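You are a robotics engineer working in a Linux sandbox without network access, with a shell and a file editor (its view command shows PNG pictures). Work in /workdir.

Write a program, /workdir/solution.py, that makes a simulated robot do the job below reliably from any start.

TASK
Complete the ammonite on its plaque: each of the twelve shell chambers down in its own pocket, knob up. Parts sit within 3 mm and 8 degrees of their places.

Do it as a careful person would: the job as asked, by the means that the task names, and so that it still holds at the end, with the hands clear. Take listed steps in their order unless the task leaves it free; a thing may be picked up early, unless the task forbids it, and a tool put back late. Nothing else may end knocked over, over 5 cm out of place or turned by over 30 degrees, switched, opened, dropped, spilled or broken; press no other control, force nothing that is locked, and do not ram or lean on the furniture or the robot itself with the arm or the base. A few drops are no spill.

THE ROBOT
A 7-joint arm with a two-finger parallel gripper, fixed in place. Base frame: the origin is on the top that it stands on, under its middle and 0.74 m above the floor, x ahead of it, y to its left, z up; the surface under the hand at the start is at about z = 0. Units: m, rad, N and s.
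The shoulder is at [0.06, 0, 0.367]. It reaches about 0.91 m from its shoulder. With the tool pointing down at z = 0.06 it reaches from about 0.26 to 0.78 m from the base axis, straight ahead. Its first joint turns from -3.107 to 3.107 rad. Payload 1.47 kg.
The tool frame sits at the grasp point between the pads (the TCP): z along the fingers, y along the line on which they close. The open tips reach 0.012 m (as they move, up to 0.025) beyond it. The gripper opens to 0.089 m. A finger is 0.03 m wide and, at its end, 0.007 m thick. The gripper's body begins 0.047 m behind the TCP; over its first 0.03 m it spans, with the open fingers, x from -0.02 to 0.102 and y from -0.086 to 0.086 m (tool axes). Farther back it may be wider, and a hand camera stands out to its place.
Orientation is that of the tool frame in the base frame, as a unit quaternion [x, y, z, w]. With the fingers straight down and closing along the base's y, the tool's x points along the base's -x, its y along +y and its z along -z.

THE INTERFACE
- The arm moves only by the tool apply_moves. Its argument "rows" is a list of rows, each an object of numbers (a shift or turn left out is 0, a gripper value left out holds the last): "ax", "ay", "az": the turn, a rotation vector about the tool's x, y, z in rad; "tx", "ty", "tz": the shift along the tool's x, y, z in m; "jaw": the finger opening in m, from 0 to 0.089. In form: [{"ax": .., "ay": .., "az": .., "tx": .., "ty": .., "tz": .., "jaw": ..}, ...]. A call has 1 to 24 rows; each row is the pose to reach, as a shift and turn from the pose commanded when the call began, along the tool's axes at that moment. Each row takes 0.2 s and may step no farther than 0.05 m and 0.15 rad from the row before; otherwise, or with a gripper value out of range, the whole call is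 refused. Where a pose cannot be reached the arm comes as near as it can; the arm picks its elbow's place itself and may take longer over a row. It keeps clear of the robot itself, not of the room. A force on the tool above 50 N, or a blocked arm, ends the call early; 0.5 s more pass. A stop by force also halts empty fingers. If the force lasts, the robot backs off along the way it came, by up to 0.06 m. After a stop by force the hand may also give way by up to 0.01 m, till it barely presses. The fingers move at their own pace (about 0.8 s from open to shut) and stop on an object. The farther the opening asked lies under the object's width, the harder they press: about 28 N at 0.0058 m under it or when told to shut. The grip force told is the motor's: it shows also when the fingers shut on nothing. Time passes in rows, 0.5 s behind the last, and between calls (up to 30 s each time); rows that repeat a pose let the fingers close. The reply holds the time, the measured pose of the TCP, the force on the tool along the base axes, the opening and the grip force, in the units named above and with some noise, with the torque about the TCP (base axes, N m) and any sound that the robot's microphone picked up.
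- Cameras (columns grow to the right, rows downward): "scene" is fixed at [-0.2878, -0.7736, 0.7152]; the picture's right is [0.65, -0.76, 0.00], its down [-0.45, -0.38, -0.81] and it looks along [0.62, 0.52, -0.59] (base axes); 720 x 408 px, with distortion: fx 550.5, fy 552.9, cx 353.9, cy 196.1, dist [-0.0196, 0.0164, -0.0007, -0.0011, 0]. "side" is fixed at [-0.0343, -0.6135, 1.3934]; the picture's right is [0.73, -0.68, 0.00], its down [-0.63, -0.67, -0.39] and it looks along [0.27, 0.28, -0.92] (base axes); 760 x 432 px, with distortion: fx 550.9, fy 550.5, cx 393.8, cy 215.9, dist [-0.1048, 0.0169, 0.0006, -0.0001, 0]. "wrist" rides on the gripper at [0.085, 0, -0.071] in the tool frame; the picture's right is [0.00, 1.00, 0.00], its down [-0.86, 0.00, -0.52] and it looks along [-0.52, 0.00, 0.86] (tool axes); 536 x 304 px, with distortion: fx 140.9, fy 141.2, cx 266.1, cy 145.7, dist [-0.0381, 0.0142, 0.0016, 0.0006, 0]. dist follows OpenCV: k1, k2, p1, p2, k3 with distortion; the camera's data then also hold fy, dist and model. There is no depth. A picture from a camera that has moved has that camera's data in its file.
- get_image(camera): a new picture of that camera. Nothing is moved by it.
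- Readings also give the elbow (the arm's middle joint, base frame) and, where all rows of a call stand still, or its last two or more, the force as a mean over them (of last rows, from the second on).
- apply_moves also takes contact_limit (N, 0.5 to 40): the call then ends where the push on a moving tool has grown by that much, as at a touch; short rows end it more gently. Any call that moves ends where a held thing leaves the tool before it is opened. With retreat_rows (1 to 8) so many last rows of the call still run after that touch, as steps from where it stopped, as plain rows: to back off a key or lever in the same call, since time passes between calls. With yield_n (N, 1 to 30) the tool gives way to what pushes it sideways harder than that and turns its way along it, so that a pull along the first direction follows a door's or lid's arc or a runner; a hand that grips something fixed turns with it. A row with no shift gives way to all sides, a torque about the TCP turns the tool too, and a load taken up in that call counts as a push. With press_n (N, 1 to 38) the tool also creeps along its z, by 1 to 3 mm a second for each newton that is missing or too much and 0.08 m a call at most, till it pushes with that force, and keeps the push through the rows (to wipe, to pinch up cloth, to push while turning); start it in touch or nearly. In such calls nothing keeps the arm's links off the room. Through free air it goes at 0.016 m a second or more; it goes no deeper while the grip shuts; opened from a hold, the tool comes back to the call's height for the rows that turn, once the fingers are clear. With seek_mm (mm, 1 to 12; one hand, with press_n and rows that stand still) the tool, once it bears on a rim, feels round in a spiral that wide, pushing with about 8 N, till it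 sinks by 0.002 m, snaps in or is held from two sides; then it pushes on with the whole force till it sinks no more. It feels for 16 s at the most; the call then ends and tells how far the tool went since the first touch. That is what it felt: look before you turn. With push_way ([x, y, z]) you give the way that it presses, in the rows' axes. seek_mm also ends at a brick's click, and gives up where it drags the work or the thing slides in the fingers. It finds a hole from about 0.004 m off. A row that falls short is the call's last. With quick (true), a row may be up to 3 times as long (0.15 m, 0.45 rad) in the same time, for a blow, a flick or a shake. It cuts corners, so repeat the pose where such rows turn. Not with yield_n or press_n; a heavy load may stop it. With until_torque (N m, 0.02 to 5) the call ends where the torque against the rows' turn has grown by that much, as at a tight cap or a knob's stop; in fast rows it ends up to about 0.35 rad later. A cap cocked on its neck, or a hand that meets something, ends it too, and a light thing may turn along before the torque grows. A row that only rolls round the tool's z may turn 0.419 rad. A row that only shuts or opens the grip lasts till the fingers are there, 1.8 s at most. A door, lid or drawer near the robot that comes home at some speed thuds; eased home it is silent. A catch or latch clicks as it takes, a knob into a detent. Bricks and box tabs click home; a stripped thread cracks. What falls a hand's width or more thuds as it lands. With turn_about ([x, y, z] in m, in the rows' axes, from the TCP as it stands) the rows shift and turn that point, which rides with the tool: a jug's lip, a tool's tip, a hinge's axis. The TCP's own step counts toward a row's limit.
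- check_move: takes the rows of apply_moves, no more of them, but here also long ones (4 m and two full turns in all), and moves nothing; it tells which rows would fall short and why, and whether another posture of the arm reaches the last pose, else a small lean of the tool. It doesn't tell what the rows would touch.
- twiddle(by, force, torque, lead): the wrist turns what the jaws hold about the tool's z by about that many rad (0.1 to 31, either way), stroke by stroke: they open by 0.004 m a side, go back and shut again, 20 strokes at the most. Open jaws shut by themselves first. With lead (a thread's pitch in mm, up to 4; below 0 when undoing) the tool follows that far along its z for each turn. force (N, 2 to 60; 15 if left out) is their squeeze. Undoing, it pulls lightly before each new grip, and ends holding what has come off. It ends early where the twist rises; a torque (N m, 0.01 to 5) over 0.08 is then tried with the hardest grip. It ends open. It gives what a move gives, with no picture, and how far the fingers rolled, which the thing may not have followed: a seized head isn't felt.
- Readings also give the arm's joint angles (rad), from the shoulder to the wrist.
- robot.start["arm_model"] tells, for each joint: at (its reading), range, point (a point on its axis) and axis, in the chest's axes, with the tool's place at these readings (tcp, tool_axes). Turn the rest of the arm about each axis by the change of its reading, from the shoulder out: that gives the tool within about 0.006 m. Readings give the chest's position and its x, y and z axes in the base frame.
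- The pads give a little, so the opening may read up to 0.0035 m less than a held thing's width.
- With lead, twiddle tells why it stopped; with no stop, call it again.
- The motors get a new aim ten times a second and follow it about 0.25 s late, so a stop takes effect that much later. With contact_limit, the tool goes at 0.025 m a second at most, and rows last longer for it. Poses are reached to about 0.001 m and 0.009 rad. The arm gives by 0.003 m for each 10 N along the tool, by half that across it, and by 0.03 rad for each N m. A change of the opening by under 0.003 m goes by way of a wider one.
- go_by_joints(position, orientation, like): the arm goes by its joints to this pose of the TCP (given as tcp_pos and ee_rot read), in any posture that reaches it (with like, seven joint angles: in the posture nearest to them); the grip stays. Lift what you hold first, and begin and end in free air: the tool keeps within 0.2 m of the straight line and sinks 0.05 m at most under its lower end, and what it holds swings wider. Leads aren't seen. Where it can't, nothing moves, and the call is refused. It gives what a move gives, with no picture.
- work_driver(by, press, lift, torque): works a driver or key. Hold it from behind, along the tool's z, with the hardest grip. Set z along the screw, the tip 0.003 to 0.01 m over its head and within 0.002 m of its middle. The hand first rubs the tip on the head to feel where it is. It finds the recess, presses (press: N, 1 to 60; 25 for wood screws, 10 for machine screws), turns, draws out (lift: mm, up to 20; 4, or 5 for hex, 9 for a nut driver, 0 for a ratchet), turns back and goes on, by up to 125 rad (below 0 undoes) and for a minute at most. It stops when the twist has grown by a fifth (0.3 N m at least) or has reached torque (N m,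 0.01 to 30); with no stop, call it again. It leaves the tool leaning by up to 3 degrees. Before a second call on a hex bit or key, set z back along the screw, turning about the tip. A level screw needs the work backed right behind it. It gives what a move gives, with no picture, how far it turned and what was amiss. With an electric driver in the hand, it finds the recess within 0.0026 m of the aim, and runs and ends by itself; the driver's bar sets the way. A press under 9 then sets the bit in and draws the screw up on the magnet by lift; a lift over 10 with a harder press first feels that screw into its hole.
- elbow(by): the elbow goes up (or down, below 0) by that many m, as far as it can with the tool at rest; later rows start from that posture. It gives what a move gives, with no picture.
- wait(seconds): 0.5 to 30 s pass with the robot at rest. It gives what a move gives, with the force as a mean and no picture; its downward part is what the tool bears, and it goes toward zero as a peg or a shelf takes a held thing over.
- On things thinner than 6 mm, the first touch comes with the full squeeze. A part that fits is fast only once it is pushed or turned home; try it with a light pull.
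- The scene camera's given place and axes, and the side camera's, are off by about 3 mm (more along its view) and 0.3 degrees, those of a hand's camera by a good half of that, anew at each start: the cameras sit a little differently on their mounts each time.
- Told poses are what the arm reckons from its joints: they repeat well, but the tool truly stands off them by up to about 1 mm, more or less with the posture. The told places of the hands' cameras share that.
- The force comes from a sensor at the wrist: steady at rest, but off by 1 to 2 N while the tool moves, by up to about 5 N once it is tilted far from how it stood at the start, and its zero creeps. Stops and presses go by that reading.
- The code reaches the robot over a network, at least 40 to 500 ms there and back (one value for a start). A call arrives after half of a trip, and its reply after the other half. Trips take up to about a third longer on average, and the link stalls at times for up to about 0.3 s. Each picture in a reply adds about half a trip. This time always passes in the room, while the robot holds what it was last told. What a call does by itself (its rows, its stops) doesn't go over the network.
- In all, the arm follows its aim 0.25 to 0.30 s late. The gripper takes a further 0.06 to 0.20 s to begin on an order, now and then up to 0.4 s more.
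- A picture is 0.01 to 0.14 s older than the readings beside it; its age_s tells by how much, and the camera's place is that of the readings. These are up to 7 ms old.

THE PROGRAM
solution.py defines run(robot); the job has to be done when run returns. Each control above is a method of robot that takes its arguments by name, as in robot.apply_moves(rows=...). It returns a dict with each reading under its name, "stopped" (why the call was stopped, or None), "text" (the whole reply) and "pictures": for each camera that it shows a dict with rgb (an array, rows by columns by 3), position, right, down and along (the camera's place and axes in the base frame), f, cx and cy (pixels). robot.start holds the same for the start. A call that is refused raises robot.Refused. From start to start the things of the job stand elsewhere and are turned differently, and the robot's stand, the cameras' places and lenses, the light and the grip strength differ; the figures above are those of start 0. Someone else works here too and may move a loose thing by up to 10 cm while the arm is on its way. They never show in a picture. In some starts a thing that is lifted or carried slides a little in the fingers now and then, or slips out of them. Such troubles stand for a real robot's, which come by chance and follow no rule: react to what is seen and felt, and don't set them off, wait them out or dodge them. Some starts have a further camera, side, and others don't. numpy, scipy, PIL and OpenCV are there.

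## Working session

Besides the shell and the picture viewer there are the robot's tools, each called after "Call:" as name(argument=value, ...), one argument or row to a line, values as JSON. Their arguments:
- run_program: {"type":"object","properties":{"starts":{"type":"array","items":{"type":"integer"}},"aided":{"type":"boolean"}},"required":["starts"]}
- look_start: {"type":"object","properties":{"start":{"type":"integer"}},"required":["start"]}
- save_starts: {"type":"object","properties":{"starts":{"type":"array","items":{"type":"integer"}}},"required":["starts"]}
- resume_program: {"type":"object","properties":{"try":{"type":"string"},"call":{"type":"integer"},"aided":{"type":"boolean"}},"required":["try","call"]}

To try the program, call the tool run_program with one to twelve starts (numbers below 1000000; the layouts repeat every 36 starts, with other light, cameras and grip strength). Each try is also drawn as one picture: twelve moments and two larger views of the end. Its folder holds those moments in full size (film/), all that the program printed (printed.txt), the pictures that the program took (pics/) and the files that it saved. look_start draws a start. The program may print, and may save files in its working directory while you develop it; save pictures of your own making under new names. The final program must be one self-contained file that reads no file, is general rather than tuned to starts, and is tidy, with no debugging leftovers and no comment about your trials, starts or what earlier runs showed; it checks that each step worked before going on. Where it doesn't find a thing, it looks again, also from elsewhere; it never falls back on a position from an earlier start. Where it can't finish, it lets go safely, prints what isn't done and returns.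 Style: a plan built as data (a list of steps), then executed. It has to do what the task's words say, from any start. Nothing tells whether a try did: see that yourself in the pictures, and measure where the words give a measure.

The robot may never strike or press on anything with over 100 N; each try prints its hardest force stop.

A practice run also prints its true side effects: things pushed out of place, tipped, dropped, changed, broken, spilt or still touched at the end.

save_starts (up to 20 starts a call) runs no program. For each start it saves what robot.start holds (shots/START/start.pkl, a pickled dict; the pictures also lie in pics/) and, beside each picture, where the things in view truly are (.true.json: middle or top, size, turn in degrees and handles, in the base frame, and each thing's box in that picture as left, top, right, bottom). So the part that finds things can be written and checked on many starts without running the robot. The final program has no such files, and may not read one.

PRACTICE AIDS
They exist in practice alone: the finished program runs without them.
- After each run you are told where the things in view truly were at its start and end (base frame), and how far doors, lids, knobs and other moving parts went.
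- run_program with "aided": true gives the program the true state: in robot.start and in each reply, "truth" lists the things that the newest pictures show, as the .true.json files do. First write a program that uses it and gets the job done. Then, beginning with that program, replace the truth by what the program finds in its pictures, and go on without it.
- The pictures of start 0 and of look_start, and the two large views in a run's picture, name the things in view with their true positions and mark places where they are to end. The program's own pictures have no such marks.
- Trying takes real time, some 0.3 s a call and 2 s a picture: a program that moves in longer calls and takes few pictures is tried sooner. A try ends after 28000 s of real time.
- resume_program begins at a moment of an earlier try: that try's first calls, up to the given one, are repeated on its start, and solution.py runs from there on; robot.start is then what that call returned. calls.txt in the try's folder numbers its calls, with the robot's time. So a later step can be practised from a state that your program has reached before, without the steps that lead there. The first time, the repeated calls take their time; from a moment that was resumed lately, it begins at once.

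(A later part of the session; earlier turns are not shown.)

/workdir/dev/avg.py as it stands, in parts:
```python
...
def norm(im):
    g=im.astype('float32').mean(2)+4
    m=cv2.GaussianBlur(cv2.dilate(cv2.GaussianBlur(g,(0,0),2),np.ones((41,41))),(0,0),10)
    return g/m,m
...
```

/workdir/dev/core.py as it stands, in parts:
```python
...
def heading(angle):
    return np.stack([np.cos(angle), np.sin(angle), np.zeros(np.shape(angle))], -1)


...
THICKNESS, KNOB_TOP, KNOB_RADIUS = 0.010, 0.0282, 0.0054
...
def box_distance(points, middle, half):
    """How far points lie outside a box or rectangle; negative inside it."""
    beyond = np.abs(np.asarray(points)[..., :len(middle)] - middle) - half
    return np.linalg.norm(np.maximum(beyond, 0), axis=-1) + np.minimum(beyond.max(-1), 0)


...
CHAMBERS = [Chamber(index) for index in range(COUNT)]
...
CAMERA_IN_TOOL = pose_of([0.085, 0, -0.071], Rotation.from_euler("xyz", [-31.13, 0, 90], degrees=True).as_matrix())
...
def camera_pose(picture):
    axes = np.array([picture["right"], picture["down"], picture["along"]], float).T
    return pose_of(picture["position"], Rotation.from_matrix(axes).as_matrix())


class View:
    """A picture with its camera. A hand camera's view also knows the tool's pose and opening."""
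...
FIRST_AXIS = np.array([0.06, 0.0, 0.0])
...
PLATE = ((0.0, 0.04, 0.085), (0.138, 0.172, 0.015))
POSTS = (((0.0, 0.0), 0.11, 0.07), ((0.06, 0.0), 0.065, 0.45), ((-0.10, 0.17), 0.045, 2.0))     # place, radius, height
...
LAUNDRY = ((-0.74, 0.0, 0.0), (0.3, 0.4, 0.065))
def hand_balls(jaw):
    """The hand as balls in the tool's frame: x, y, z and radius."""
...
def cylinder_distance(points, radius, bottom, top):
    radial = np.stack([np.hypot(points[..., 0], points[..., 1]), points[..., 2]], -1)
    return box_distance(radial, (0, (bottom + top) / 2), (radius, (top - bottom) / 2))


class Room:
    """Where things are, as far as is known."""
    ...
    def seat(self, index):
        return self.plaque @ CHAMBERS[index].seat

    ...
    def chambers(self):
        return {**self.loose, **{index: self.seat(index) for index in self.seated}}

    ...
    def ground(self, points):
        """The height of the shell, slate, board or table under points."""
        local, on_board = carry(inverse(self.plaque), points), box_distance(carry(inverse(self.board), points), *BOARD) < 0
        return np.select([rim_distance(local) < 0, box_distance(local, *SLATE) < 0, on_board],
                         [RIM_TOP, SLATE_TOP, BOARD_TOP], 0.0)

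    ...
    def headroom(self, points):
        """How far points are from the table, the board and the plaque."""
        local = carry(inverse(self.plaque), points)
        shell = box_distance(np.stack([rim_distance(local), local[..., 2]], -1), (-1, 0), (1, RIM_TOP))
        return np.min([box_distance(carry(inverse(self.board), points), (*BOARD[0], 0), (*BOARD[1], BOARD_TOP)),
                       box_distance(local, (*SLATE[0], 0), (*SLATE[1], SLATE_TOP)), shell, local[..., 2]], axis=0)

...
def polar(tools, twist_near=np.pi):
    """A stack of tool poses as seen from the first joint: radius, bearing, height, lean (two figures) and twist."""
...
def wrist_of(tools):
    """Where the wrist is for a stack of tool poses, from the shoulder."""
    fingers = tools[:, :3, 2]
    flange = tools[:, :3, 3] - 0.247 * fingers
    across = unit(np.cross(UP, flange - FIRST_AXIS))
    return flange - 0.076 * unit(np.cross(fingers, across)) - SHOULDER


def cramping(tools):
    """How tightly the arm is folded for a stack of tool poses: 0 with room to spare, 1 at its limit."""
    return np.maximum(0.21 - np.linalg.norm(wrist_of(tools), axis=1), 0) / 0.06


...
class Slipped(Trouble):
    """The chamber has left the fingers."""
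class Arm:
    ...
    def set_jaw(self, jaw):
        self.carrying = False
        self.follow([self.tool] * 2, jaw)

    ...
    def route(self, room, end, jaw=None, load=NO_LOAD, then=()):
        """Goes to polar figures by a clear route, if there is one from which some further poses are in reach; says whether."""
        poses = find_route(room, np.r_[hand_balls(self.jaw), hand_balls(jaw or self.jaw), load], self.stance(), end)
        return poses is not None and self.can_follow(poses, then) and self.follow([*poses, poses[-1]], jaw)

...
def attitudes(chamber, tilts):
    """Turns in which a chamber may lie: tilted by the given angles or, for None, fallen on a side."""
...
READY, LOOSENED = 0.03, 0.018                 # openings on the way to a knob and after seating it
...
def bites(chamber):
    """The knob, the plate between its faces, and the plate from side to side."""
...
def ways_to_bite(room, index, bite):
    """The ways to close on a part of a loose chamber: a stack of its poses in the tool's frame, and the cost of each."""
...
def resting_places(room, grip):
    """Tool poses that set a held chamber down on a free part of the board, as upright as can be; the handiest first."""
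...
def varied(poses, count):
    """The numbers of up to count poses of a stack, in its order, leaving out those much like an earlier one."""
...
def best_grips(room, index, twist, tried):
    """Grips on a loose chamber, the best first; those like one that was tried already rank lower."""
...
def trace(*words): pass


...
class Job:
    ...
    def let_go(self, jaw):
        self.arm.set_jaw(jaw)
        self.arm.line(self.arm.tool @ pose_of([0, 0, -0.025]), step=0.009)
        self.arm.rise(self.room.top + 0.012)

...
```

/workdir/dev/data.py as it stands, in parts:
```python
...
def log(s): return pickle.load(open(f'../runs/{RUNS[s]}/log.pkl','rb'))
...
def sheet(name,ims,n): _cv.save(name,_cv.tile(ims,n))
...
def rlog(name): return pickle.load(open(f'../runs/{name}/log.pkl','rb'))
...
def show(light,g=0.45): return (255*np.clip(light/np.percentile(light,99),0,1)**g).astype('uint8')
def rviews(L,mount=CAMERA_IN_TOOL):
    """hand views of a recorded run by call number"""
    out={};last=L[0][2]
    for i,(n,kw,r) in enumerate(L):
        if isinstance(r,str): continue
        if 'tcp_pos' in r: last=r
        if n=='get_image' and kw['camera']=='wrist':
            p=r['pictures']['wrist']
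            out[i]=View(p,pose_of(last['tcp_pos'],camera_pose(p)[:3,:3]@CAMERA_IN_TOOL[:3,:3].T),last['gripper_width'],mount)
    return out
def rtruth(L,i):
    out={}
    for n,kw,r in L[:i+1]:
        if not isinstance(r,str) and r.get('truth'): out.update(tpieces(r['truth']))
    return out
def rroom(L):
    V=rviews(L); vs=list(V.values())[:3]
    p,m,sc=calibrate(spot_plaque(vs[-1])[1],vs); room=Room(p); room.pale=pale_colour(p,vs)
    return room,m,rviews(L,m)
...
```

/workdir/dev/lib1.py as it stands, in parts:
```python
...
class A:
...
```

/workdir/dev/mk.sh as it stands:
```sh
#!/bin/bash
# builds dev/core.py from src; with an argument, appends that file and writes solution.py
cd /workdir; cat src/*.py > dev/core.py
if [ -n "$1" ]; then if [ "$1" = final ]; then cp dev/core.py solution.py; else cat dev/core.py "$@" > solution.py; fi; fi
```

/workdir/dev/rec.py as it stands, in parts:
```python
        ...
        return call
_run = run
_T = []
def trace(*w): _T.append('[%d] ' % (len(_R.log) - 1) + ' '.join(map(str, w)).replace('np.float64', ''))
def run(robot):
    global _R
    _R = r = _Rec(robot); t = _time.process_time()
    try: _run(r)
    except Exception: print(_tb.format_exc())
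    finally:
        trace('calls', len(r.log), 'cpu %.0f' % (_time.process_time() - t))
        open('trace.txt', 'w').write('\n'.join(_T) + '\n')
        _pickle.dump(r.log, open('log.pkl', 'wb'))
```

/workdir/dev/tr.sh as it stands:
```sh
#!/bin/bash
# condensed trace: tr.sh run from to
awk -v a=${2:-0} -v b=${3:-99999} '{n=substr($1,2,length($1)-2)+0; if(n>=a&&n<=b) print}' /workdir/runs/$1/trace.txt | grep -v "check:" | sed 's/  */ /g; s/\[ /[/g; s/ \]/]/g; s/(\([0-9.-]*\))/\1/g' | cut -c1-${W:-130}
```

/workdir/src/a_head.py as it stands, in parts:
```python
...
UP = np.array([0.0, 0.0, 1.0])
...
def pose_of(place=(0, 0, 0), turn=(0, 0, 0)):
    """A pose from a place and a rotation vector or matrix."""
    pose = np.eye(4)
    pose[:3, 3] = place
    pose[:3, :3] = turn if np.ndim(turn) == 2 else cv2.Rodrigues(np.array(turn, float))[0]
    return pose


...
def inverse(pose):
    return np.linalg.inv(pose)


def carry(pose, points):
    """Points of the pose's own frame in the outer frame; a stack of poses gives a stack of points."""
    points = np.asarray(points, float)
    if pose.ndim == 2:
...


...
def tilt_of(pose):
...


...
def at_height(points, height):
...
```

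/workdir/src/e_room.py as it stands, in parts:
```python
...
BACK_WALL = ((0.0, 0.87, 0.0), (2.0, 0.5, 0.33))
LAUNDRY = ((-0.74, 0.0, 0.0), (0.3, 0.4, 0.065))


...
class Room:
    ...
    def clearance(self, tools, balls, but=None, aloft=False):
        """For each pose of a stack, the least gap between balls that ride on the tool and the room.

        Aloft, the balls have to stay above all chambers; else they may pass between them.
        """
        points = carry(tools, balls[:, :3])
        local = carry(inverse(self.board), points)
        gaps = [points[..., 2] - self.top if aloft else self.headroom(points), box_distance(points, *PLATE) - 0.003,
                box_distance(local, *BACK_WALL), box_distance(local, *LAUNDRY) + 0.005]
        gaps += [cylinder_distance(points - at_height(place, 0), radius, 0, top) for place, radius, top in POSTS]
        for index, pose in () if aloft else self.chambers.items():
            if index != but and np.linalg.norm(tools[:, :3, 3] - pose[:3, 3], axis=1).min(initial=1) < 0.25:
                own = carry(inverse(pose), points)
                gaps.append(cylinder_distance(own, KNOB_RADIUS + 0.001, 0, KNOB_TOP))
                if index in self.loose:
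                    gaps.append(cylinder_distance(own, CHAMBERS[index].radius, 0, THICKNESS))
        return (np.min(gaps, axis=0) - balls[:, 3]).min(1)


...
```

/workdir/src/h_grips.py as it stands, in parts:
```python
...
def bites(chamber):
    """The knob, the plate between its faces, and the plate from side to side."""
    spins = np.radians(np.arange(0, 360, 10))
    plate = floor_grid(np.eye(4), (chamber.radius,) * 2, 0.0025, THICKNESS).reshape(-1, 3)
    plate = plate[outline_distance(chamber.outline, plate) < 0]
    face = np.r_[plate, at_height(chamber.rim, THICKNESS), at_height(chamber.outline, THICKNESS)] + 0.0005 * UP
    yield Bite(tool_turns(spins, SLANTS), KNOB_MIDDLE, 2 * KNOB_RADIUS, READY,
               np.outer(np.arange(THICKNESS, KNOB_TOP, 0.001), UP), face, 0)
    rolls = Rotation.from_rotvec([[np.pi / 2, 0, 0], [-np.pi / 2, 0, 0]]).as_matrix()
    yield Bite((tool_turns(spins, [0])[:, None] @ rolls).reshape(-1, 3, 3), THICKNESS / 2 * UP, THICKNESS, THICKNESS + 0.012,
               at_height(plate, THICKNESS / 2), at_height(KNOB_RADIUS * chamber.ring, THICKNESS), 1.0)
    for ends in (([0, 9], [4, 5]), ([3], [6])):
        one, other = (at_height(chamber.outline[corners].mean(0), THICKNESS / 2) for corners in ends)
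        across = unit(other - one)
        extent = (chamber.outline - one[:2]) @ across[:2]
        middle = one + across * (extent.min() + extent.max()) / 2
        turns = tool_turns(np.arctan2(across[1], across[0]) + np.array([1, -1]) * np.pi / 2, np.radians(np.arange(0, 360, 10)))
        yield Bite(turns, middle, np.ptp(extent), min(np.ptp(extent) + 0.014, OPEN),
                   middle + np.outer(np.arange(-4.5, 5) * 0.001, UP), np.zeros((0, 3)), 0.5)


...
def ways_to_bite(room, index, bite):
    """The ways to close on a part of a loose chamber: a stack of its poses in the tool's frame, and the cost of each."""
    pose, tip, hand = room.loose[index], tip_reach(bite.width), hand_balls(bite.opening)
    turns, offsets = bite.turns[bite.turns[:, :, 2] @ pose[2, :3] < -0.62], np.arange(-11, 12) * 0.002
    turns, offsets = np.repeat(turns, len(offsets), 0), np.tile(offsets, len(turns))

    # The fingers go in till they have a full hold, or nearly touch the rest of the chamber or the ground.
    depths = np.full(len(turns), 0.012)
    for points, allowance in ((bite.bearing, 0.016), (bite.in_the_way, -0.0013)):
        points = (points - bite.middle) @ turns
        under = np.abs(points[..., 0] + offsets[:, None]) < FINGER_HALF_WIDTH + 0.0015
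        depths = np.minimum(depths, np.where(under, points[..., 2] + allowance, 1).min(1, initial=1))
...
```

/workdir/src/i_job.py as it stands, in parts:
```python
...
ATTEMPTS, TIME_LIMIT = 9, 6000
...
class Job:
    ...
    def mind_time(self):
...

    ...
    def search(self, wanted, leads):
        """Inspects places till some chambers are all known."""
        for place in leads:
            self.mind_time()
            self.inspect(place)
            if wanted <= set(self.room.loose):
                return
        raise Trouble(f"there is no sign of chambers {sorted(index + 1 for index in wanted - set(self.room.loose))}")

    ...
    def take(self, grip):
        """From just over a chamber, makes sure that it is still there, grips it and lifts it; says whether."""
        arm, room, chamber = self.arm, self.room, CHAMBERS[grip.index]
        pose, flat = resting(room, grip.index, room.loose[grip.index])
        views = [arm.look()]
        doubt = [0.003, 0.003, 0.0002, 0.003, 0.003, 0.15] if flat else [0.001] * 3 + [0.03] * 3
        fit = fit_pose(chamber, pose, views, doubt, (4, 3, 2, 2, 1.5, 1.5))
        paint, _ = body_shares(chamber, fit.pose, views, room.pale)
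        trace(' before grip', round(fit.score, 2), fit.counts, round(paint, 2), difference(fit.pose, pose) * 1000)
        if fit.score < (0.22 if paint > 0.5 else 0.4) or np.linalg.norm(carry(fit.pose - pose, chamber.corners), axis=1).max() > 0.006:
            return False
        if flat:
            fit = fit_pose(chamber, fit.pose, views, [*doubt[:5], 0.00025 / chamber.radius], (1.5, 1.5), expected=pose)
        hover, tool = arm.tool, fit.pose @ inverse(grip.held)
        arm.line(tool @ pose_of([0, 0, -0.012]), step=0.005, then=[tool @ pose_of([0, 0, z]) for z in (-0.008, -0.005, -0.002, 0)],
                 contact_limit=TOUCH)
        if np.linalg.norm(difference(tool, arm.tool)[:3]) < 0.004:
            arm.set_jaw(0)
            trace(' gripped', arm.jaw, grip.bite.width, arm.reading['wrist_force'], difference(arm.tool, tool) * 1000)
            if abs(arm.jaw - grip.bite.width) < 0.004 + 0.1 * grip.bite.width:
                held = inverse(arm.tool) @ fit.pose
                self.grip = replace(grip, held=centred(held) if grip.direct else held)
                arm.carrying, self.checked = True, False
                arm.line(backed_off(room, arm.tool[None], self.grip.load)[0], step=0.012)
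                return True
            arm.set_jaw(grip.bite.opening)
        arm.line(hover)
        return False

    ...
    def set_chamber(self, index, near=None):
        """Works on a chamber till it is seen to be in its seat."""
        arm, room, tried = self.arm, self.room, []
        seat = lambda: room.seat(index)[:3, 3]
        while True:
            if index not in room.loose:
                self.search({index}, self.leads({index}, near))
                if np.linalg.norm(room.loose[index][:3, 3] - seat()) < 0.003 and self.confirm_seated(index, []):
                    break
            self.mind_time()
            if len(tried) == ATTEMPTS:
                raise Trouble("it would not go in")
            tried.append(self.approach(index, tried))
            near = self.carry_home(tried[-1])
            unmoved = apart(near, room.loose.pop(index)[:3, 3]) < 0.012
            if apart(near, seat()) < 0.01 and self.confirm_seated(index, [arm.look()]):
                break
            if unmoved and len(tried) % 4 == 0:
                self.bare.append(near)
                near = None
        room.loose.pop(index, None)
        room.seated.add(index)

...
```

```bash
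cd /workdir/dev; cat /tmp/o1 /tmp/o2 | tr '\n' ';'; ls sets/pose_*; ps aux | grep python | head; free -m; ls -la ../runs/011_start*/log.pkl; wc -l ../src/i_job.py
```

```text
011_start39 38 0 107 0.82;011_start39 53 3 29 0.86;011_start39 88 11 10 0.9;011_start39 97 2 19 0.85;011_start39 107 5 15 0.77;011_start39 566 4 16 0.76;011_start40 71 0 90 0.79;011_start40 310 5 119 0.94;011_start43 53 10 11 0.79;011_start43 59 11 10 0.79;011_start43 115 0 90 0.71;011_start44 109 1 107 0.79;011_start55 47 6 18 0.83;011_start55 54 11 10 0.92;011_start55 81 0 90 0.79;011_start55 89 5 17 0.91;011_start55 92 7 19 0.71;011_start55 101 9 14 0.9;011_start59 43 3 90 0.74;011_start59 660 10 19 0.84;011_start61 39 10 16 0.71;011_start61 143 0 119 0.66;011_start64 53 7 16 0.82;sets/pose_39_107_5.pkl
sets/pose_39_38_0.pkl
sets/pose_39_53_3.pkl
sets/pose_39_566_4.pkl
sets/pose_39_88_11.pkl
sets/pose_39_97_2.pkl
sets/pose_40_310_5.pkl
sets/pose_40_71_0.pkl
sets/pose_43_115_0.pkl
sets/pose_43_53_10.pkl
sets/pose_43_59_11.pkl
sets/pose_44_109_1.pkl
sets/pose_55_101_9.pkl
sets/pose_55_47_6.pkl
sets/pose_55_54_11.pkl
sets/pose_55_81_0.pkl
sets/pose_55_89_5.pkl
sets/pose_55_92_7.pkl
sets/pose_59_43_3.pkl
sets/pose_59_660_10.pkl
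sets/pose_61_143_0.pkl
sets/pose_61_39_10.pkl
sets/pose_64_53_7.pkl
agent     5932  0.0  0.0   4320  2652 ?        S    18:21   0:00 grep python
               total        used        free      shared  buff/cache   available
Mem:            3984         291        3776          13          81        3692
Swap:              0           0           0
-rw-r--r-- 1 agent agent 127888477 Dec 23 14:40 ../runs/011_start39/log.pkl
-rw-r--r-- 1 agent agent 152582871 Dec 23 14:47 ../runs/011_start40/log.pkl
-rw-r--r-- 1 agent agent  47786698 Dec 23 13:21 ../runs/011_start43/log.pkl
-rw-r--r-- 1 agent agent  40168574 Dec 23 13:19 ../runs/011_start44/log.pkl
-rw-r--r-- 1 agent agent 299547789 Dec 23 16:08 ../runs/011_start46/log.pkl
-rw-r--r-- 1 agent agent 113616290 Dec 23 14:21 ../runs/011_start54/log.pkl
-rw-r--r-- 1 agent agent  93317662 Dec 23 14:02 ../runs/011_start55/log.pkl
-rw-r--r-- 1 agent agent 136499991 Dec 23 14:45 ../runs/011_start59/log.pkl
-rw-r--r-- 1 agent agent  67466846 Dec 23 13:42 ../runs/011_start61/log.pkl
-rw-r--r-- 1 agent agent 227214778 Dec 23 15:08 ../runs/011_start64/log.pkl
404 ../src/i_job.py
```

```bash
cd /workdir/dev; cat > t_plan.py <<'E'
import sys,glob
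from data import *
def report(tag,room,k):
    t=time.time(); G=best_grips(room,k,np.pi,[]); t1=time.time()-t; P=room.loose[k]
    out=f'{tag} k{k} tilt {np.degrees(tilt_of(P)):.0f} r {np.linalg.norm(P[:2,3]-FIRST_AXIS[:2]):.2f} z{P[2,3]*1000:.0f} n={[sum(g.bite.cost==c for g in G) for c in (0,1,.5)]} {t1:.1f}s'
    for g in G[:10]:
        R=resting_places(room,g) if not g.direct else None
        if R is None or len(R):
            T=P@inverse(g.held)
            out+=f' | bite {g.bite.cost} lean {np.degrees(np.arccos(-T[2,2])):.0f} '+('direct' if g.direct else f'-> tilt {np.degrees(tilt_of(R[0]@g.held)):.0f} lean {np.degrees(np.arccos(-R[0][2,2])):.0f} ({len(R)})'); break
    else: out+=' NONE'
    print(out,flush=True)
def load(f):
    k,d=pickle.load(open(f,'rb')); room=Room(d['plaque']); room.__dict__.update(d); return room,k
if sys.argv[1]=='real':
    for f in sorted(glob.glob('sets/pose_*')): report(f[10:-4],*load(f))
else:
    rng=np.random.default_rng(int(sys.argv[1]))
    for n in range(40):
        room,_=load(rng.choice(glob.glob('sets/pose_*'))); k=rng.integers(12); room.seated=set(range(k)); room.loose={j:p for j,p in room.loose.items() if j>k}
        c=CHAMBERS[k]; A=attitudes(c,None); R=A[rng.integers(len(A))]
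        while True:
            p=carry(room.board,[rng.uniform(-.38,.38),rng.uniform(-.25,.2),0])
            if 0.24<np.linalg.norm(p-FIRST_AXIS)<0.7 and box_distance(p,*PLATE)>0.09 and all(np.linalg.norm((p-q[:3,3])[:2])>c.radius+(CHAMBERS[j].radius if j in room.loose else 0.012) for j,q in room.chambers.items()): break
        P=pose_of(p+0.1*UP,R); pts=carry(P,c.skin); P[2,3]-=(pts[:,2]-room.ground(pts)).min(); room.loose[k]=P
        report(n,room,k)
E
export OMP_NUM_THREADS=1; (timeout 400 python t_plan.py real > /tmp/o1 2>&1 & timeout 400 python t_plan.py 1 > /tmp/o2 2>&1; wait); cat /tmp/o1 /tmp/o2
```

```text
39_107_5 k5 tilt 8 r 0.51 z5 n=[25, 0, 5] 1.2s | bite 0 lean 8 -> tilt 0 lean 0 (260)
39_38_0 k0 tilt 109 r 0.58 z14 n=[2, 2, 0] 0.4s | bite 0 lean 4 -> tilt 43 lean 62 (1495)
39_53_3 k3 tilt 27 r 0.60 z7 n=[25, 0, 0] 0.8s | bite 0 lean 3 -> tilt 0 lean 30 (767)
39_566_4 k4 tilt 15 r 0.29 z27 n=[25, 0, 0] 1.4s | bite 0 lean 1 -> tilt 0 lean 15 (518)
39_88_11 k11 tilt 9 r 0.42 z7 n=[25, 0, 11] 1.4s | bite 0 lean 9 -> tilt 0 lean 0 (172)
39_97_2 k2 tilt 17 r 0.43 z6 n=[25, 0, 5] 1.3s | bite 0 lean 17 -> tilt 0 lean 0 (260)
40_310_5 k5 tilt 117 r 0.39 z28 n=[0, 10, 4] 0.6s | bite 1.0 lean 35 -> tilt 28 lean 62 (1520)
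40_71_0 k0 tilt 89 r 0.55 z10 n=[9, 9, 2] 0.5s | bite 0 lean 5 -> tilt 28 lean 62 (1413)
43_115_0 k0 tilt 89 r 0.66 z10 n=[2, 8, 0] 0.4s | bite 0 lean 1 -> tilt 28 lean 62 (1597)
43_53_10 k10 tilt 10 r 0.69 z6 n=[25, 0, 5] 0.7s | bite 0 lean 6 -> tilt 0 lean 15 (557)
43_59_11 k11 tilt 0 r 0.46 z0 n=[25, 0, 2] 1.1s | bite 0 lean 0 direct
44_109_1 k1 tilt 107 r 0.20 z14 n=[0, 0, 0] 0.3s NONE
55_101_9 k9 tilt 13 r 0.70 z7 n=[24, 0, 6] 0.4s | bite 0 lean 17 -> tilt 0 lean 30 (634)
55_47_6 k6 tilt 16 r 0.44 z7 n=[25, 0, 3] 0.9s | bite 0 lean 16 -> tilt 0 lean 0 (324)
55_54_11 k11 tilt 8 r 0.43 z5 n=[25, 0, 8] 1.0s | bite 0 lean 8 -> tilt 0 lean 0 (195)
55_81_0 k0 tilt 89 r 0.35 z10 n=[9, 9, 0] 0.3s | bite 0 lean 2 -> tilt 28 lean 62 (1427)
55_89_5 k5 tilt 16 r 0.47 z6 n=[25, 0, 9] 0.8s | bite 0 lean 16 -> tilt 0 lean 0 (260)
55_92_7 k7 tilt 11 r 0.57 z8 n=[25, 0, 13] 0.8s | bite 0 lean 11 -> tilt 0 lean 0 (216)
59_43_3 k3 tilt 90 r 0.53 z13 n=[14, 10, 2] 0.5s | bite 0 lean 3 -> tilt 28 lean 62 (1347)
59_660_10 k10 tilt 18 r 0.53 z17 n=[25, 0, 7] 1.3s | bite 0 lean 18 -> tilt 0 lean 0 (410)
61_143_0 k0 tilt 120 r 0.48 z42 n=[0, 4, 5] 0.3s | bite 0.5 lean 14 -> tilt 48 lean 62 (1103)
61_39_10 k10 tilt 14 r 0.58 z8 n=[25, 0, 7] 1.0s | bite 0 lean 14 -> tilt 0 lean 0 (51)
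64_53_7 k7 tilt 16 r 0.77 z7 n=[5, 0, 2] 0.3s | bite 0 lean 29 -> tilt 0 lean 45 (347)
0 k6 tilt 90 r 0.52 z27 n=[22, 10, 10] 0.9s | bite 0 lean 0 -> tilt 28 lean 62 (2122)
1 k7 tilt 125 r 0.33 z30 n=[0, 0, 8] 0.4s | bite 0.5 lean 24 -> tilt 48 lean 62 (1670)
2 k6 tilt 131 r 0.27 z23 n=[0, 6, 10] 0.5s | bite 1.0 lean 42 -> tilt 28 lean 62 (1048)
3 k4 tilt 127 r 0.45 z30 n=[0, 6, 9] 0.4s | bite 1.0 lean 37 -> tilt 28 lean 62 (1890)
4 k5 tilt 90 r 0.67 z25 n=[9, 6, 6] 0.7s | bite 0 lean 3 -> tilt 28 lean 62 (1843)
5 k3 tilt 90 r 0.64 z23 n=[3, 8, 0] 0.5s | bite 0 lean 18 -> tilt 28 lean 62 (1770)
6 k1 tilt 121 r 0.48 z28 n=[0, 8, 0] 0.4s | bite 1.0 lean 31 -> tilt 41 lean 49 (1313)
7 k9 tilt 134 r 0.51 z44 n=[0, 2, 16] 0.4s | bite 1.0 lean 52 -> tilt 28 lean 62 (2038)
8 k7 tilt 146 r 0.50 z35 n=[0, 0, 8] 0.2s | bite 0.5 lean 30 -> tilt 68 lean 62 (1896)
9 k8 tilt 135 r 0.44 z33 n=[0, 2, 0] 0.3s | bite 1.0 lean 46 -> tilt 28 lean 62 (1466)
10 k5 tilt 90 r 0.29 z25 n=[19, 8, 6] 0.8s | bite 0 lean 15 -> tilt 13 lean 62 (2117)
11 k3 tilt 134 r 0.26 z32 n=[0, 0, 6] 0.3s | bite 0.5 lean 28 -> tilt 68 lean 62 (1275)
12 k9 tilt 138 r 0.62 z34 n=[0, 4, 0] 0.4s | bite 1.0 lean 48 -> tilt 28 lean 62 (1169)
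13 k6 tilt 131 r 0.30 z32 n=[0, 0, 0] 0.2s NONE
14 k11 tilt 147 r 0.61 z36 n=[0, 0, 7] 0.2s | bite 0.5 lean 45 -> tilt 48 lean 62 (2167)
15 k3 tilt 112 r 0.51 z25 n=[9, 7, 10] 0.4s | bite 0 lean 24 -> tilt 28 lean 62 (963)
16 k9 tilt 141 r 0.40 z25 n=[0, 2, 10] 0.3s | bite 1.0 lean 51 -> tilt 28 lean 62 (2027)
17 k1 tilt 90 r 0.29 z24 n=[15, 8, 10] 0.6s | bite 0 lean 2 -> tilt 28 lean 62 (1490)
18 k2 tilt 113 r 0.38 z47 n=[0, 4, 9] 0.3s | bite 1.0 lean 23 -> tilt 41 lean 49 (1316)
19 k0 tilt 120 r 0.40 z47 n=[0, 8, 5] 0.2s | bite 1.0 lean 40 -> tilt 41 lean 49 (1832)
20 k10 tilt 90 r 0.41 z32 n=[12, 10, 5] 0.6s | bite 0 lean 10 -> tilt 31 lean 49 (2029)
21 k11 tilt 151 r 0.43 z36 n=[0, 0, 10] 0.1s | bite 0.5 lean 46 -> tilt 68 lean 62 (2120)
22 k2 tilt 90 r 0.49 z22 n=[12, 10, 9] 0.5s | bite 0 lean 10 -> tilt 31 lean 49 (1116)
23 k9 tilt 143 r 0.53 z57 n=[0, 0, 12] 0.2s | bite 0.5 lean 47 -> tilt 48 lean 62 (2132)
24 k7 tilt 140 r 0.47 z46 n=[0, 1, 16] 0.3s | bite 1.0 lean 50 -> tilt 28 lean 62 (1741)
25 k8 tilt 143 r 0.51 z35 n=[0, 0, 8] 0.3s | bite 0.5 lean 47 -> tilt 51 lean 49 (1777)
26 k9 tilt 135 r 0.43 z33 n=[0, 6, 0] 0.3s | bite 1.0 lean 45 -> tilt 28 lean 62 (2015)
27 k4 tilt 90 r 0.44 z26 n=[21, 10, 0] 0.6s | bite 0 lean 2 -> tilt 28 lean 62 (1844)
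28 k0 tilt 118 r 0.36 z39 n=[4, 9, 8] 0.4s | bite 0 lean 30 -> tilt 28 lean 62 (1887)
29 k11 tilt 146 r 0.50 z35 n=[0, 0, 18] 0.2s | bite 0.5 lean 44 -> tilt 48 lean 62 (2124)
30 k1 tilt 90 r 0.41 z13 n=[17, 7, 0] 0.4s | bite 0 lean 1 -> tilt 28 lean 62 (1312)
31 k11 tilt 147 r 0.36 z36 n=[0, 0, 8] 0.2s | bite 0.5 lean 36 -> tilt 58 lean 62 (2223)
32 k4 tilt 118 r 0.45 z49 n=[0, 9, 9] 0.4s | bite 1.0 lean 28 -> tilt 41 lean 49 (1578)
33 k7 tilt 125 r 0.59 z30 n=[0, 2, 8] 0.3s | bite 1.0 lean 45 -> tilt 28 lean 62 (1589)
34 k11 tilt 146 r 0.37 z57 n=[0, 0, 18] 0.3s | bite 0.5 lean 44 -> tilt 48 lean 62 (2323)
35 k7 tilt 128 r 0.26 z53 n=[0, 0, 1] 0.2s | bite 0.5 lean 2 -> tilt 99 lean 31 (1193)
36 k0 tilt 114 r 0.67 z25 n=[2, 2, 0] 0.2s | bite 0 lean 1 -> tilt 53 lean 62 (1042)
37 k6 tilt 122 r 0.56 z19 n=[0, 9, 10] 0.4s | bite 1.0 lean 37 -> tilt 28 lean 62 (1714)
38 k3 tilt 127 r 0.37 z30 n=[0, 4, 10] 0.3s | bite 1.0 lean 38 -> tilt 28 lean 62 (1614)
39 k2 tilt 112 r 0.55 z24 n=[2, 6, 8] 0.4s | bite 0.5 lean 22 -> tilt 28 lean 62 (1451)
```

```bash
cd /workdir/dev; cat > t_p2.py <<'E'
from data import *
import core
k,d=pickle.load(open('sets/pose_44_109_1.pkl','rb')); room=Room(d['plaque']); room.__dict__.update(d)
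P=room.loose[k]; print(P, carry(inverse(room.board),P[:3,3]), {j:(p[:2,3]-P[:2,3])*1000 for j,p in room.loose.items()}); print(carry(P,CHAMBERS[k].corners)[:22:2]*1000)
def show(tag):
    print(tag,[len(ways_to_bite(room,k,b)[0]) for b in bites(CHAMBERS[k])])
show('all')
wr=core.within_reach; core.within_reach=lambda t:np.ones(len(t),bool); show('no reach')
for b in bites(CHAMBERS[k]):
    h,c=ways_to_bite(room,k,b)
    if len(h):
        o=np.argsort(c); T=P@inverse(h[o[varied(h[o],6)]]); print(b.cost,np.c_[polar(T),cramping(T),(wrist_of(T)*heading(polar(T)[:,1])).sum(1)])
cl=Room.clearance; Room.clearance=lambda s,t,*a,**k:np.ones(len(t)); show('no reach, no clearance')
core.within_reach=wr; show('no clearance')
E
timeout 100 python t_p2.py; ./tr.sh 011_start44 100 112
```

```text
[[ 0.83 -0.52  0.18  0.22]
 [-0.3  -0.16  0.94  0.11]
 [-0.46 -0.84 -0.29  0.01]
 [ 0.    0.    0.    1.  ]] [-0.41 -0.06  0.01] {0: array([ 173.07, -793.  ]), 2: array([ 237.41, -264.89]), 3: array([-227.76, -589.23]), 4: array([  61.81, -115.46]), 5: array([  39.67, -580.84]), 6: array([203.59, -97.32]), 7: array([ -47.49, -659.17]), 8: array([ 78.31, -50.6 ]), 9: array([ 237.11, -487.15]), 10: array([ 141.74, -648.14]), 11: array([  67.03, -222.73]), 1: array([0., 0.])}
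[[236.34 107.79   3.59]
 [219.29 111.02   3.59]
 [213.01 115.87  15.45]
 [220.41 119.34  31.24]
 [233.03 112.87  18.02]
 [237.6  109.28   9.2 ]
 [230.29 118.46   0.  ]
 [213.32 122.94   4.1 ]
 [218.51 127.59  22.34]
 [226.23 125.95  21.77]
 [242.11 119.7   11.25]]
all [0, 0, 0, 0]
no reach [0, 0, 0, 0]
no reach, no clearance [8, 206, 0, 0]
no clearance [6, 156, 0, 0]
[103] inspect [0.43 0.02] 2 [(6, 0.74, 1), (6, 0.4, 3), (2, 0.39, 3)]
[103] found 6 [428.32 15.76 9.] -9 1
[109] inspect [0.31 0.16] 2 [(6, 0.5, 132), (4, 0.5, 128), (6, 0.45, 124)]
```

```bash
cd /workdir/dev; cat >> t_p2.py <<'E'
core.within_reach=lambda t:np.ones(len(t),bool)
for b in list(bites(CHAMBERS[k]))[:2]:
    h,c=ways_to_bite(room,k,b); o=np.argsort(c); T=P@inverse(h[o[varied(h[o],6)]]); B=hand_balls(b.opening); pts=carry(T,B[:,:3]); loc=carry(inverse(room.board),pts)
    g=lambda d:(d-B[:,3]).min(1)*1000
    print(np.c_[polar(T),wr(T),g(room.headroom(pts)),g(box_distance(pts,*PLATE)),g(box_distance(loc,*LAUNDRY)),g(cylinder_distance(pts-at_height(POSTS[1][0],0),POSTS[1][1],0,.45)),cl(room,T,B,but=k)*1000])
print(carry(inverse(room.board),np.zeros(3)))
E
timeout 100 python t_p2.py | tail -12; ls ../runs/011_start44 ../runs/011_start44/pics | head -30; python - <<'E'
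from data import *
L=rlog('011_start44')
ims=[L[i][2]['pictures']['wrist']['rgb'] for i in range(104,110) if L[i][0]=='get_image']
sc=L[0][2]['pictures']['scene']['rgb']
sheet('d.png',[np.array(i) for i in ims]+[cv2.resize(np.array(sc),(536,304))],2)
E
```

```text
no reach [0, 0, 0, 0]
no reach, no clearance [8, 206, 0, 0]
no clearance [6, 156, 0, 0]
[[  0.22   0.71   0.03  -0.03   0.02   3.82   1.     2.06  28.43 -25.89  95.19 -20.89]
 [  0.22   0.71   0.03  -0.03   0.02   0.68   1.     2.06  28.43 -25.89  73.43 -20.89]]
[[  0.21   0.67   0.04  -0.34   0.09   2.31   1.    10.39   3.11 -19.69  93.01 -14.69]
 [  0.21   0.67   0.04  -0.34   0.09   5.45   1.    10.39 -22.89 -19.69  86.18 -25.89]
 [  0.2    0.71   0.04  -0.59  -0.14   2.33   0.     4.95 -38.15 -27.02  65.17 -41.15]
 [  0.21   0.63   0.04  -0.08   0.32   2.3    1.    10.86  48.27 -19.39 117.23 -14.39]
 [  0.2    0.71   0.04  -0.59  -0.14   5.47   0.     4.95 -21.22 -29.95  65.17 -24.95]
 [  0.21   0.63   0.04  -0.08   0.32   5.44   1.    10.86  15.18 -19.39 105.36 -14.39]]
[-0.3  -0.29 -0.  ]
../runs/011_start44:
calls.txt
film
film.png
log.pkl
pics
printed.txt
solution.py
trace.txt

../runs/011_start44/pics:
000_scene.json
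000_scene.png
000_side.json
000_side.png
000_wrist.json
000_wrist.png
003_wrist.json
003_wrist.png
008_wrist.json
008_wrist.png
012_wrist.json
012_wrist.png
015_wrist.json
015_wrist.png
023_wrist.json
023_wrist.png
028_wrist.json
028_wrist.png
032_wrist.json
```

View /workdir/view/d.png

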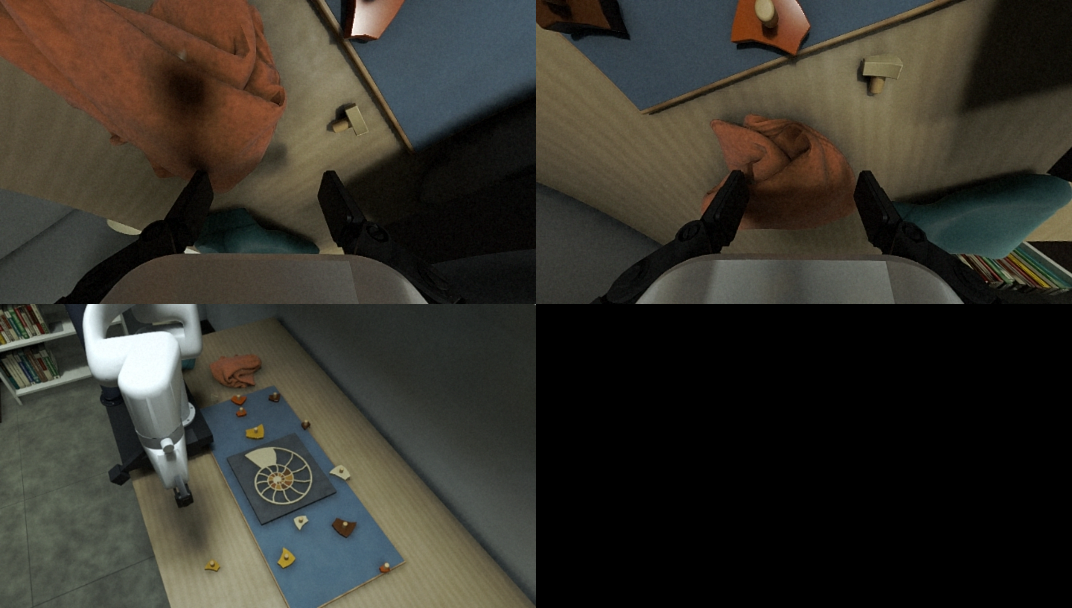

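```bash
cd /workdir/dev; python - <<'E'
import glob,json,numpy as np,collections
from core import *
R=collections.defaultdict(list)
for s in range(36):
    T={}
    for f in glob.glob(f'../shots/{s}/**/*.true.json',recursive=True):
        d=json.load(open(f)); d=d if isinstance(d,list) else d.get('things',d)
        for t in d: T[t['name']]=t
    if 'ammonite plaque' not in T: continue
    t=T['ammonite plaque']; P=pose_of([*t['centre'][:2],0],np.radians(t['yaw'])*UP)
    for n,t in T.items():
        if n not in('shell chamber','ammonite plaque') and 'centre' in t: R[n].append([*carry(inverse(P),t['centre']),*t['size']])
for n,v in R.items(): v=np.array(v); print(n,len(v),v.min(0).round(3),v.max(0).round(3))
E
```

```text
Traceback (most recent call last):
  File "<stdin>", line 12, in <module>
KeyError: 'size'
```

```bash
cd /workdir/dev; python - <<'E'
import glob,json,numpy as np,collections
from core import *
R=collections.defaultdict(list)
for s in range(36):
    T={}
    for f in glob.glob(f'../shots/{s}/**/*.true.json',recursive=True):
        d=json.load(open(f)); d=d if isinstance(d,list) else d.get('things',d)
        for t in d: T[t['name']]=t
    if 'ammonite plaque' not in T: continue
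    t=T['ammonite plaque']; P=pose_of([*t['centre'][:2],0],np.radians(t['yaw'])*UP)
    for n,t in T.items():
        if n not in('shell chamber','ammonite plaque') and 'centre' in t: R[n].append([*carry(inverse(P),t['centre']),*t.get('size',[0,0,0])])
for n,v in R.items(): v=np.array(v); print(n,len(v),v.min(0).round(3),v.max(0).round(3))
E
```

```text
fossil project board 33 [-0.     0.01   0.005  0.78   0.34   0.009] [0.    0.01  0.005 0.78  0.34  0.009]
orange t-shirt 3 [-0.523  0.075  0.022  0.     0.     0.   ] [-0.523  0.075  0.022  0.     0.     0.   ]
```

```bash
cd /workdir; python - <<'E'
def sub(f,a,b):
    s=open(f).read(); assert s.count(a)==1,(f,a,s.count(a)); open(f,'w').write(s.replace(a,b))
f='src/e_room.py'
sub(f,"LAUNDRY = ((-0.74, 0.0, 0.0), (0.3, 0.4, 0.065))\n","")
sub(f,'''        local = carry(inverse(self.board), points)
        gaps = [points''','''        gaps = [points''')
sub(f,"box_distance(local, *BACK_WALL), box_distance(local, *LAUNDRY) + 0.005]","box_distance(carry(inverse(self.board), points), *BACK_WALL)]")
sub('dev/t_plan.py',"range(40)","range(150)")
sub('dev/t_plan.py',"    else: out+=' NONE'\n","    else: out+=' NONE'; pickle.dump((k,dict(room.__dict__)),open(f'/tmp/none_{sys.argv[1]}_{tag}.pkl','wb'))\n")
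E
dev/mk.sh; cd dev; export OMP_NUM_THREADS=1;  timeout 100 python t_plan.py real | grep 44_109; (timeout 300 python t_plan.py 2 > /tmp/o1 2>&1 & timeout 300 python t_plan.py 3 > /tmp/o2 2>&1; wait); cat /tmp/o1 /tmp/o2 | grep -E "NONE|> tilt ([89].|1..) "; cat /tmp/o1 /tmp/o2 | wc -l
```

```text
44_109_1 k1 tilt 107 r 0.20 z14 n=[2, 6, 0] 0.3s | bite 0 lean 7 -> tilt 38 lean 62 (972)
25 k9 tilt 138 r 0.29 z25 n=[0, 0, 0] 0.2s NONE
41 k8 tilt 143 r 0.54 z35 n=[0, 0, 0] 0.1s NONE
56 k7 tilt 142 r 0.58 z35 n=[0, 0, 0] 0.2s NONE
71 k8 tilt 143 r 0.31 z35 n=[0, 0, 0] 0.2s NONE
80 k10 tilt 145 r 0.45 z30 n=[0, 0, 6] 0.3s | bite 0.5 lean 23 -> tilt 98 lean 62 (2332)
138 k10 tilt 147 r 0.25 z27 n=[0, 0, 5] 0.3s | bite 0.5 lean 8 -> tilt 101 lean 49 (1601)
149 k8 tilt 143 r 0.59 z47 n=[0, 0, 0] 0.2s NONE
20 k11 tilt 151 r 0.41 z27 n=[0, 0, 7] 0.1s | bite 0.5 lean 27 -> tilt 121 lean 49 (1887)
34 k7 tilt 142 r 0.64 z35 n=[0, 0, 0] 0.1s NONE
48 k8 tilt 143 r 0.28 z35 n=[0, 0, 6] 0.2s | bite 0.5 lean 15 -> tilt 101 lean 49 (1256)
88 k8 tilt 142 r 0.27 z34 n=[0, 0, 3] 0.2s | bite 0.5 lean 17 -> tilt 91 lean 49 (1866)
92 k8 tilt 143 r 0.49 z35 n=[0, 0, 0] 0.1s NONE
101 k10 tilt 147 r 0.68 z36 n=[0, 0, 3] 0.2s | bite 0.5 lean 20 -> tilt 98 lean 62 (1972)
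129 k8 tilt 143 r 0.24 z35 n=[0, 0, 0] 0.2s NONE
300
```

```bash
cd /workdir; python - <<'E'
def sub(f,a,b):
    s=open(f).read(); assert s.count(a)==1,(f,a,s.count(a)); open(f,'w').write(s.replace(a,b))
f='src/h_grips.py'
sub(f,"for ends in (([0, 9], [4, 5]), ([3], [6])):","for ends, cost in ((([0, 9], [4, 5]), 0.5), (([3], [6]), 0.5), (([1, 2], [7, 8]), 1.3)):")
sub(f,"np.zeros((0, 3)), 0.5)","np.zeros((0, 3)), cost)")
sub(f,"< -0.62]","< -0.55]")
sub('src/i_job.py',"if abs(arm.jaw - grip.bite.width) < 0.004 + 0.1 * grip.bite.width:","if KNOB_RADIUS < arm.jaw < (3 * KNOB_RADIUS if grip.direct else grip.bite.opening - 0.005):")
E
dev/mk.sh; cd dev; export OMP_NUM_THREADS=1; sed -i "s/for c in (0,1,.5)/for c in (0,1,.5,1.3)/" t_plan.py; (timeout 300 python t_plan.py 2 > /tmp/o1 2>&1 & timeout 300 python t_plan.py 3 > /tmp/o2 2>&1; wait); cat /tmp/o1 /tmp/o2 | grep -E "NONE|> tilt ([89].|1..) |bite 1.3"; cat /tmp/o1 /tmp/o2 | wc -l
```

```text
41 k8 tilt 143 r 0.54 z35 n=[0, 0, 0, 9] 0.5s | bite 1.3 lean 31 -> tilt 58 lean 62 (1835)
46 k8 tilt 143 r 0.44 z35 n=[0, 0, 5, 5] 0.3s | bite 1.3 lean 40 -> tilt 48 lean 62 (2114)
71 k8 tilt 143 r 0.31 z35 n=[0, 0, 0, 5] 0.3s | bite 1.3 lean 31 -> tilt 71 lean 49 (1582)
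138 k10 tilt 147 r 0.25 z27 n=[0, 0, 5, 5] 0.4s | bite 0.5 lean 8 -> tilt 101 lean 49 (1601)
149 k8 tilt 143 r 0.59 z47 n=[0, 0, 0, 4] 0.4s | bite 1.3 lean 24 -> tilt 68 lean 62 (1502)
20 k11 tilt 151 r 0.41 z27 n=[0, 0, 7, 11] 0.3s | bite 1.3 lean 47 -> tilt 48 lean 62 (2183)
84 k8 tilt 137 r 0.50 z33 n=[0, 0, 9, 5] 0.4s | bite 1.3 lean 32 -> tilt 48 lean 62 (1528)
88 k8 tilt 142 r 0.27 z34 n=[0, 0, 3, 3] 0.3s | bite 0.5 lean 17 -> tilt 91 lean 49 (1866)
100 k10 tilt 151 r 0.42 z36 n=[0, 0, 10, 8] 0.4s | bite 1.3 lean 50 -> tilt 48 lean 62 (2400)
101 k10 tilt 147 r 0.68 z36 n=[0, 0, 3, 3] 0.3s | bite 0.5 lean 20 -> tilt 98 lean 62 (1972)
129 k8 tilt 143 r 0.24 z35 n=[0, 0, 0, 0] 0.4s NONE
300
```

```bash
cd /workdir; cat > dev/x_drop.py <<'E'


_insert = Job.insert
_state = {}
def _dropping(self):
    arm, room, grip = self.arm, self.room, self.grip
    if not _state:
        rng = _state['rng'] = np.random.default_rng(int(self.robot.start['pictures']['scene']['rgb'].sum()))
        _state['drops'] = set(rng.choice(12, DROPS, replace=False).tolist())
    rng = _state['rng']
    if grip.index in _state['drops']:
        _state['drops'].remove(grip.index)
        local = np.r_[rng.uniform(-0.07, 0.09, 2), 0] if rng.random() < 0.7 else np.r_[rng.uniform(-0.3, 0.3), rng.uniform(-0.1, 0.15), 0]
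        figures = polar((room.seat(grip.index) @ inverse(grip.held))[None])[0]
        figures[:2] = polar(pose_of(carry(room.plaque, local))[None])[0, :2]
        figures[2] = rng.uniform(0.095, 0.13); figures[5] = rng.uniform(2, 4)
        if rng.random() < 0.5: figures[2] += 0.03; figures[3:5] = rng.uniform(-0.6, 0.6, 2)
        if figures[0] > 0.28 and arm.route(room, figures, load=grip.load):
            trace('FORCED', grip.index, local)
            arm.set_jaw(0.05); arm.trail = arm.tool[None, :3, 3] + np.r_[rng.normal(0, 0.01, 2), 0]
            raise Slipped('forced')
    return _insert(self)
Job.insert = _dropping
DROPS = 3
E
python - <<'E'
s=open('dev/rec.py').read()
s=s.replace("_run = run\n","""_run = run
TIME_LIMIT = 1300
_attempt = Job.attempt
def _guarded(self, *a):
    try: _attempt(self, *a)
    except Exception:
        print(_tb.format_exc()[-900:]); trace('EXC', _tb.format_exc()[-300:].replace('\\n', ' | '))
        if self.arm.carrying: self.let_go(READY)
Job.attempt = _guarded
""").replace("_T.append('[%d] ' % (len(_R.log) - 1)","_T.append('[%d] ' % (len(_R.log) - 1)")
s=s.replace("trace('calls', len(r.log),","trace('calls', len(r.log), 'clock', [x[2]['clock'] for x in r.log if isinstance(x[2], dict) and 'clock' in x[2]][-1],")
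open('dev/rec.py','w').write(s)
s=open('dev/data.py').read()
a=s.index('def rviews'); b=s.index('def rtruth')
s=s[:a]+'''class _Lazy(dict):
    def __getitem__(s,i): return View(*dict.__getitem__(s,i))
def rviews(L,mount=CAMERA_IN_TOOL):
    """hand views of a recorded run by call number (made on demand)"""
    out=_Lazy();last=L[0][2]
    for i,(n,kw,r) in enumerate(L):
        if isinstance(r,str): continue
        if 'tcp_pos' in r: last=r
        if n=='get_image' and kw['camera']=='wrist':
            p=r['pictures']['wrist']
            out[i]=(p,pose_of(last['tcp_pos'],camera_pose(p)[:3,:3]@CAMERA_IN_TOOL[:3,:3].T),last['gripper_width'],mount)
    return out
'''+s[b:]
s=s.replace("vs=list(V.values())[:3]","vs=[V[i] for i in list(V)[:3]]")
open('dev/data.py','w').write(s)
E
dev/mk.sh dev/x_drop.py dev/rec.py; cat > dev/lint.py <<'E'
import ast,builtins,sys
src=open(sys.argv[1]).read(); t=ast.parse(src)
defs=set(dir(builtins)); uses={}
for n in ast.walk(t):
    if isinstance(n,(ast.FunctionDef,ast.ClassDef)): defs.add(n.name)
    elif isinstance(n,ast.arg): defs.add(n.arg)
    elif isinstance(n,ast.alias): defs.add((n.asname or n.name).split('.')[0])
    elif isinstance(n,ast.ExceptHandler) and n.name: defs.add(n.name)
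    elif isinstance(n,ast.Name):
        if isinstance(n.ctx,ast.Store): defs.add(n.id)
        else: uses[n.id]=n.lineno
print('undefined',{k:v for k,v in uses.items() if k not in defs})
attrs={n.attr for n in ast.walk(t) if isinstance(n,ast.Attribute)}
print('unused',[d for d in defs-set(dir(builtins)) if d not in uses and d not in attrs and not d.startswith('_')])
print('long',[(i+1,len(l)) for i,l in enumerate(src.split('\n')) if len(l)>135 and 'trace(' not in l])
E
python dev/lint.py dev/core.py; python - <<'E'
import pickle
L=pickle.load(open('/workdir/runs/011_start44/log.pkl','rb'))
print({n:[k for k in r if k not in('text','truth')] for n,kw,r in L if isinstance(r,dict)})
E
```

```text
undefined {}
unused ['words', 'run']
long [(1211, 136), (1217, 138), (1253, 140), (1496, 141), (1500, 138)]
{'start': ['stopped', 'clock', 'tcp_pos', 'ee_rot', 'wrist_force', 'torque', 'gripper_width', 'grip_force', 'joint angles', 'elbow', 'chest position', 'chest axes', 'pictures', 'arm_model'], 'check_move': ['stopped', 'every row is in reach', 'pictures'], 'apply_moves': ['stopped', 'clock', 'tcp_pos', 'ee_rot', 'wrist_force', 'torque', 'gripper_width', 'grip_force', 'joint angles', 'elbow', "joints allow a turn about the tool's z of", 'chest position', 'chest axes', 'pictures'], 'get_image': ['stopped', 'taken', 'pictures'], 'go_by_joints': ['stopped', 'clock', 'tcp_pos', 'ee_rot', 'wrist_force', 'torque', 'gripper_width', 'grip_force', 'joint angles', 'elbow', 'chest position', 'chest axes', 'pictures']}
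```

```bash
cd /workdir; python - <<'E'
def sub(f,a,b):
    s=open(f).read(); assert s.count(a)==1,(f,a,s.count(a)); open(f,'w').write(s.replace(a,b))
f='src/i_job.py'
sub(f,"""            self.mind_time()
            if len(tried) == ATTEMPTS:""","""            if len(tried) == ATTEMPTS:""")
sub(f,"""        while True:
            if index not in room.loose:""","""        while True:
            self.mind_time()
            if index not in room.loose:""")
E
dev/mk.sh dev/x_drop.py dev/rec.py; python -c "import solution"
```

```text
(no output)
```

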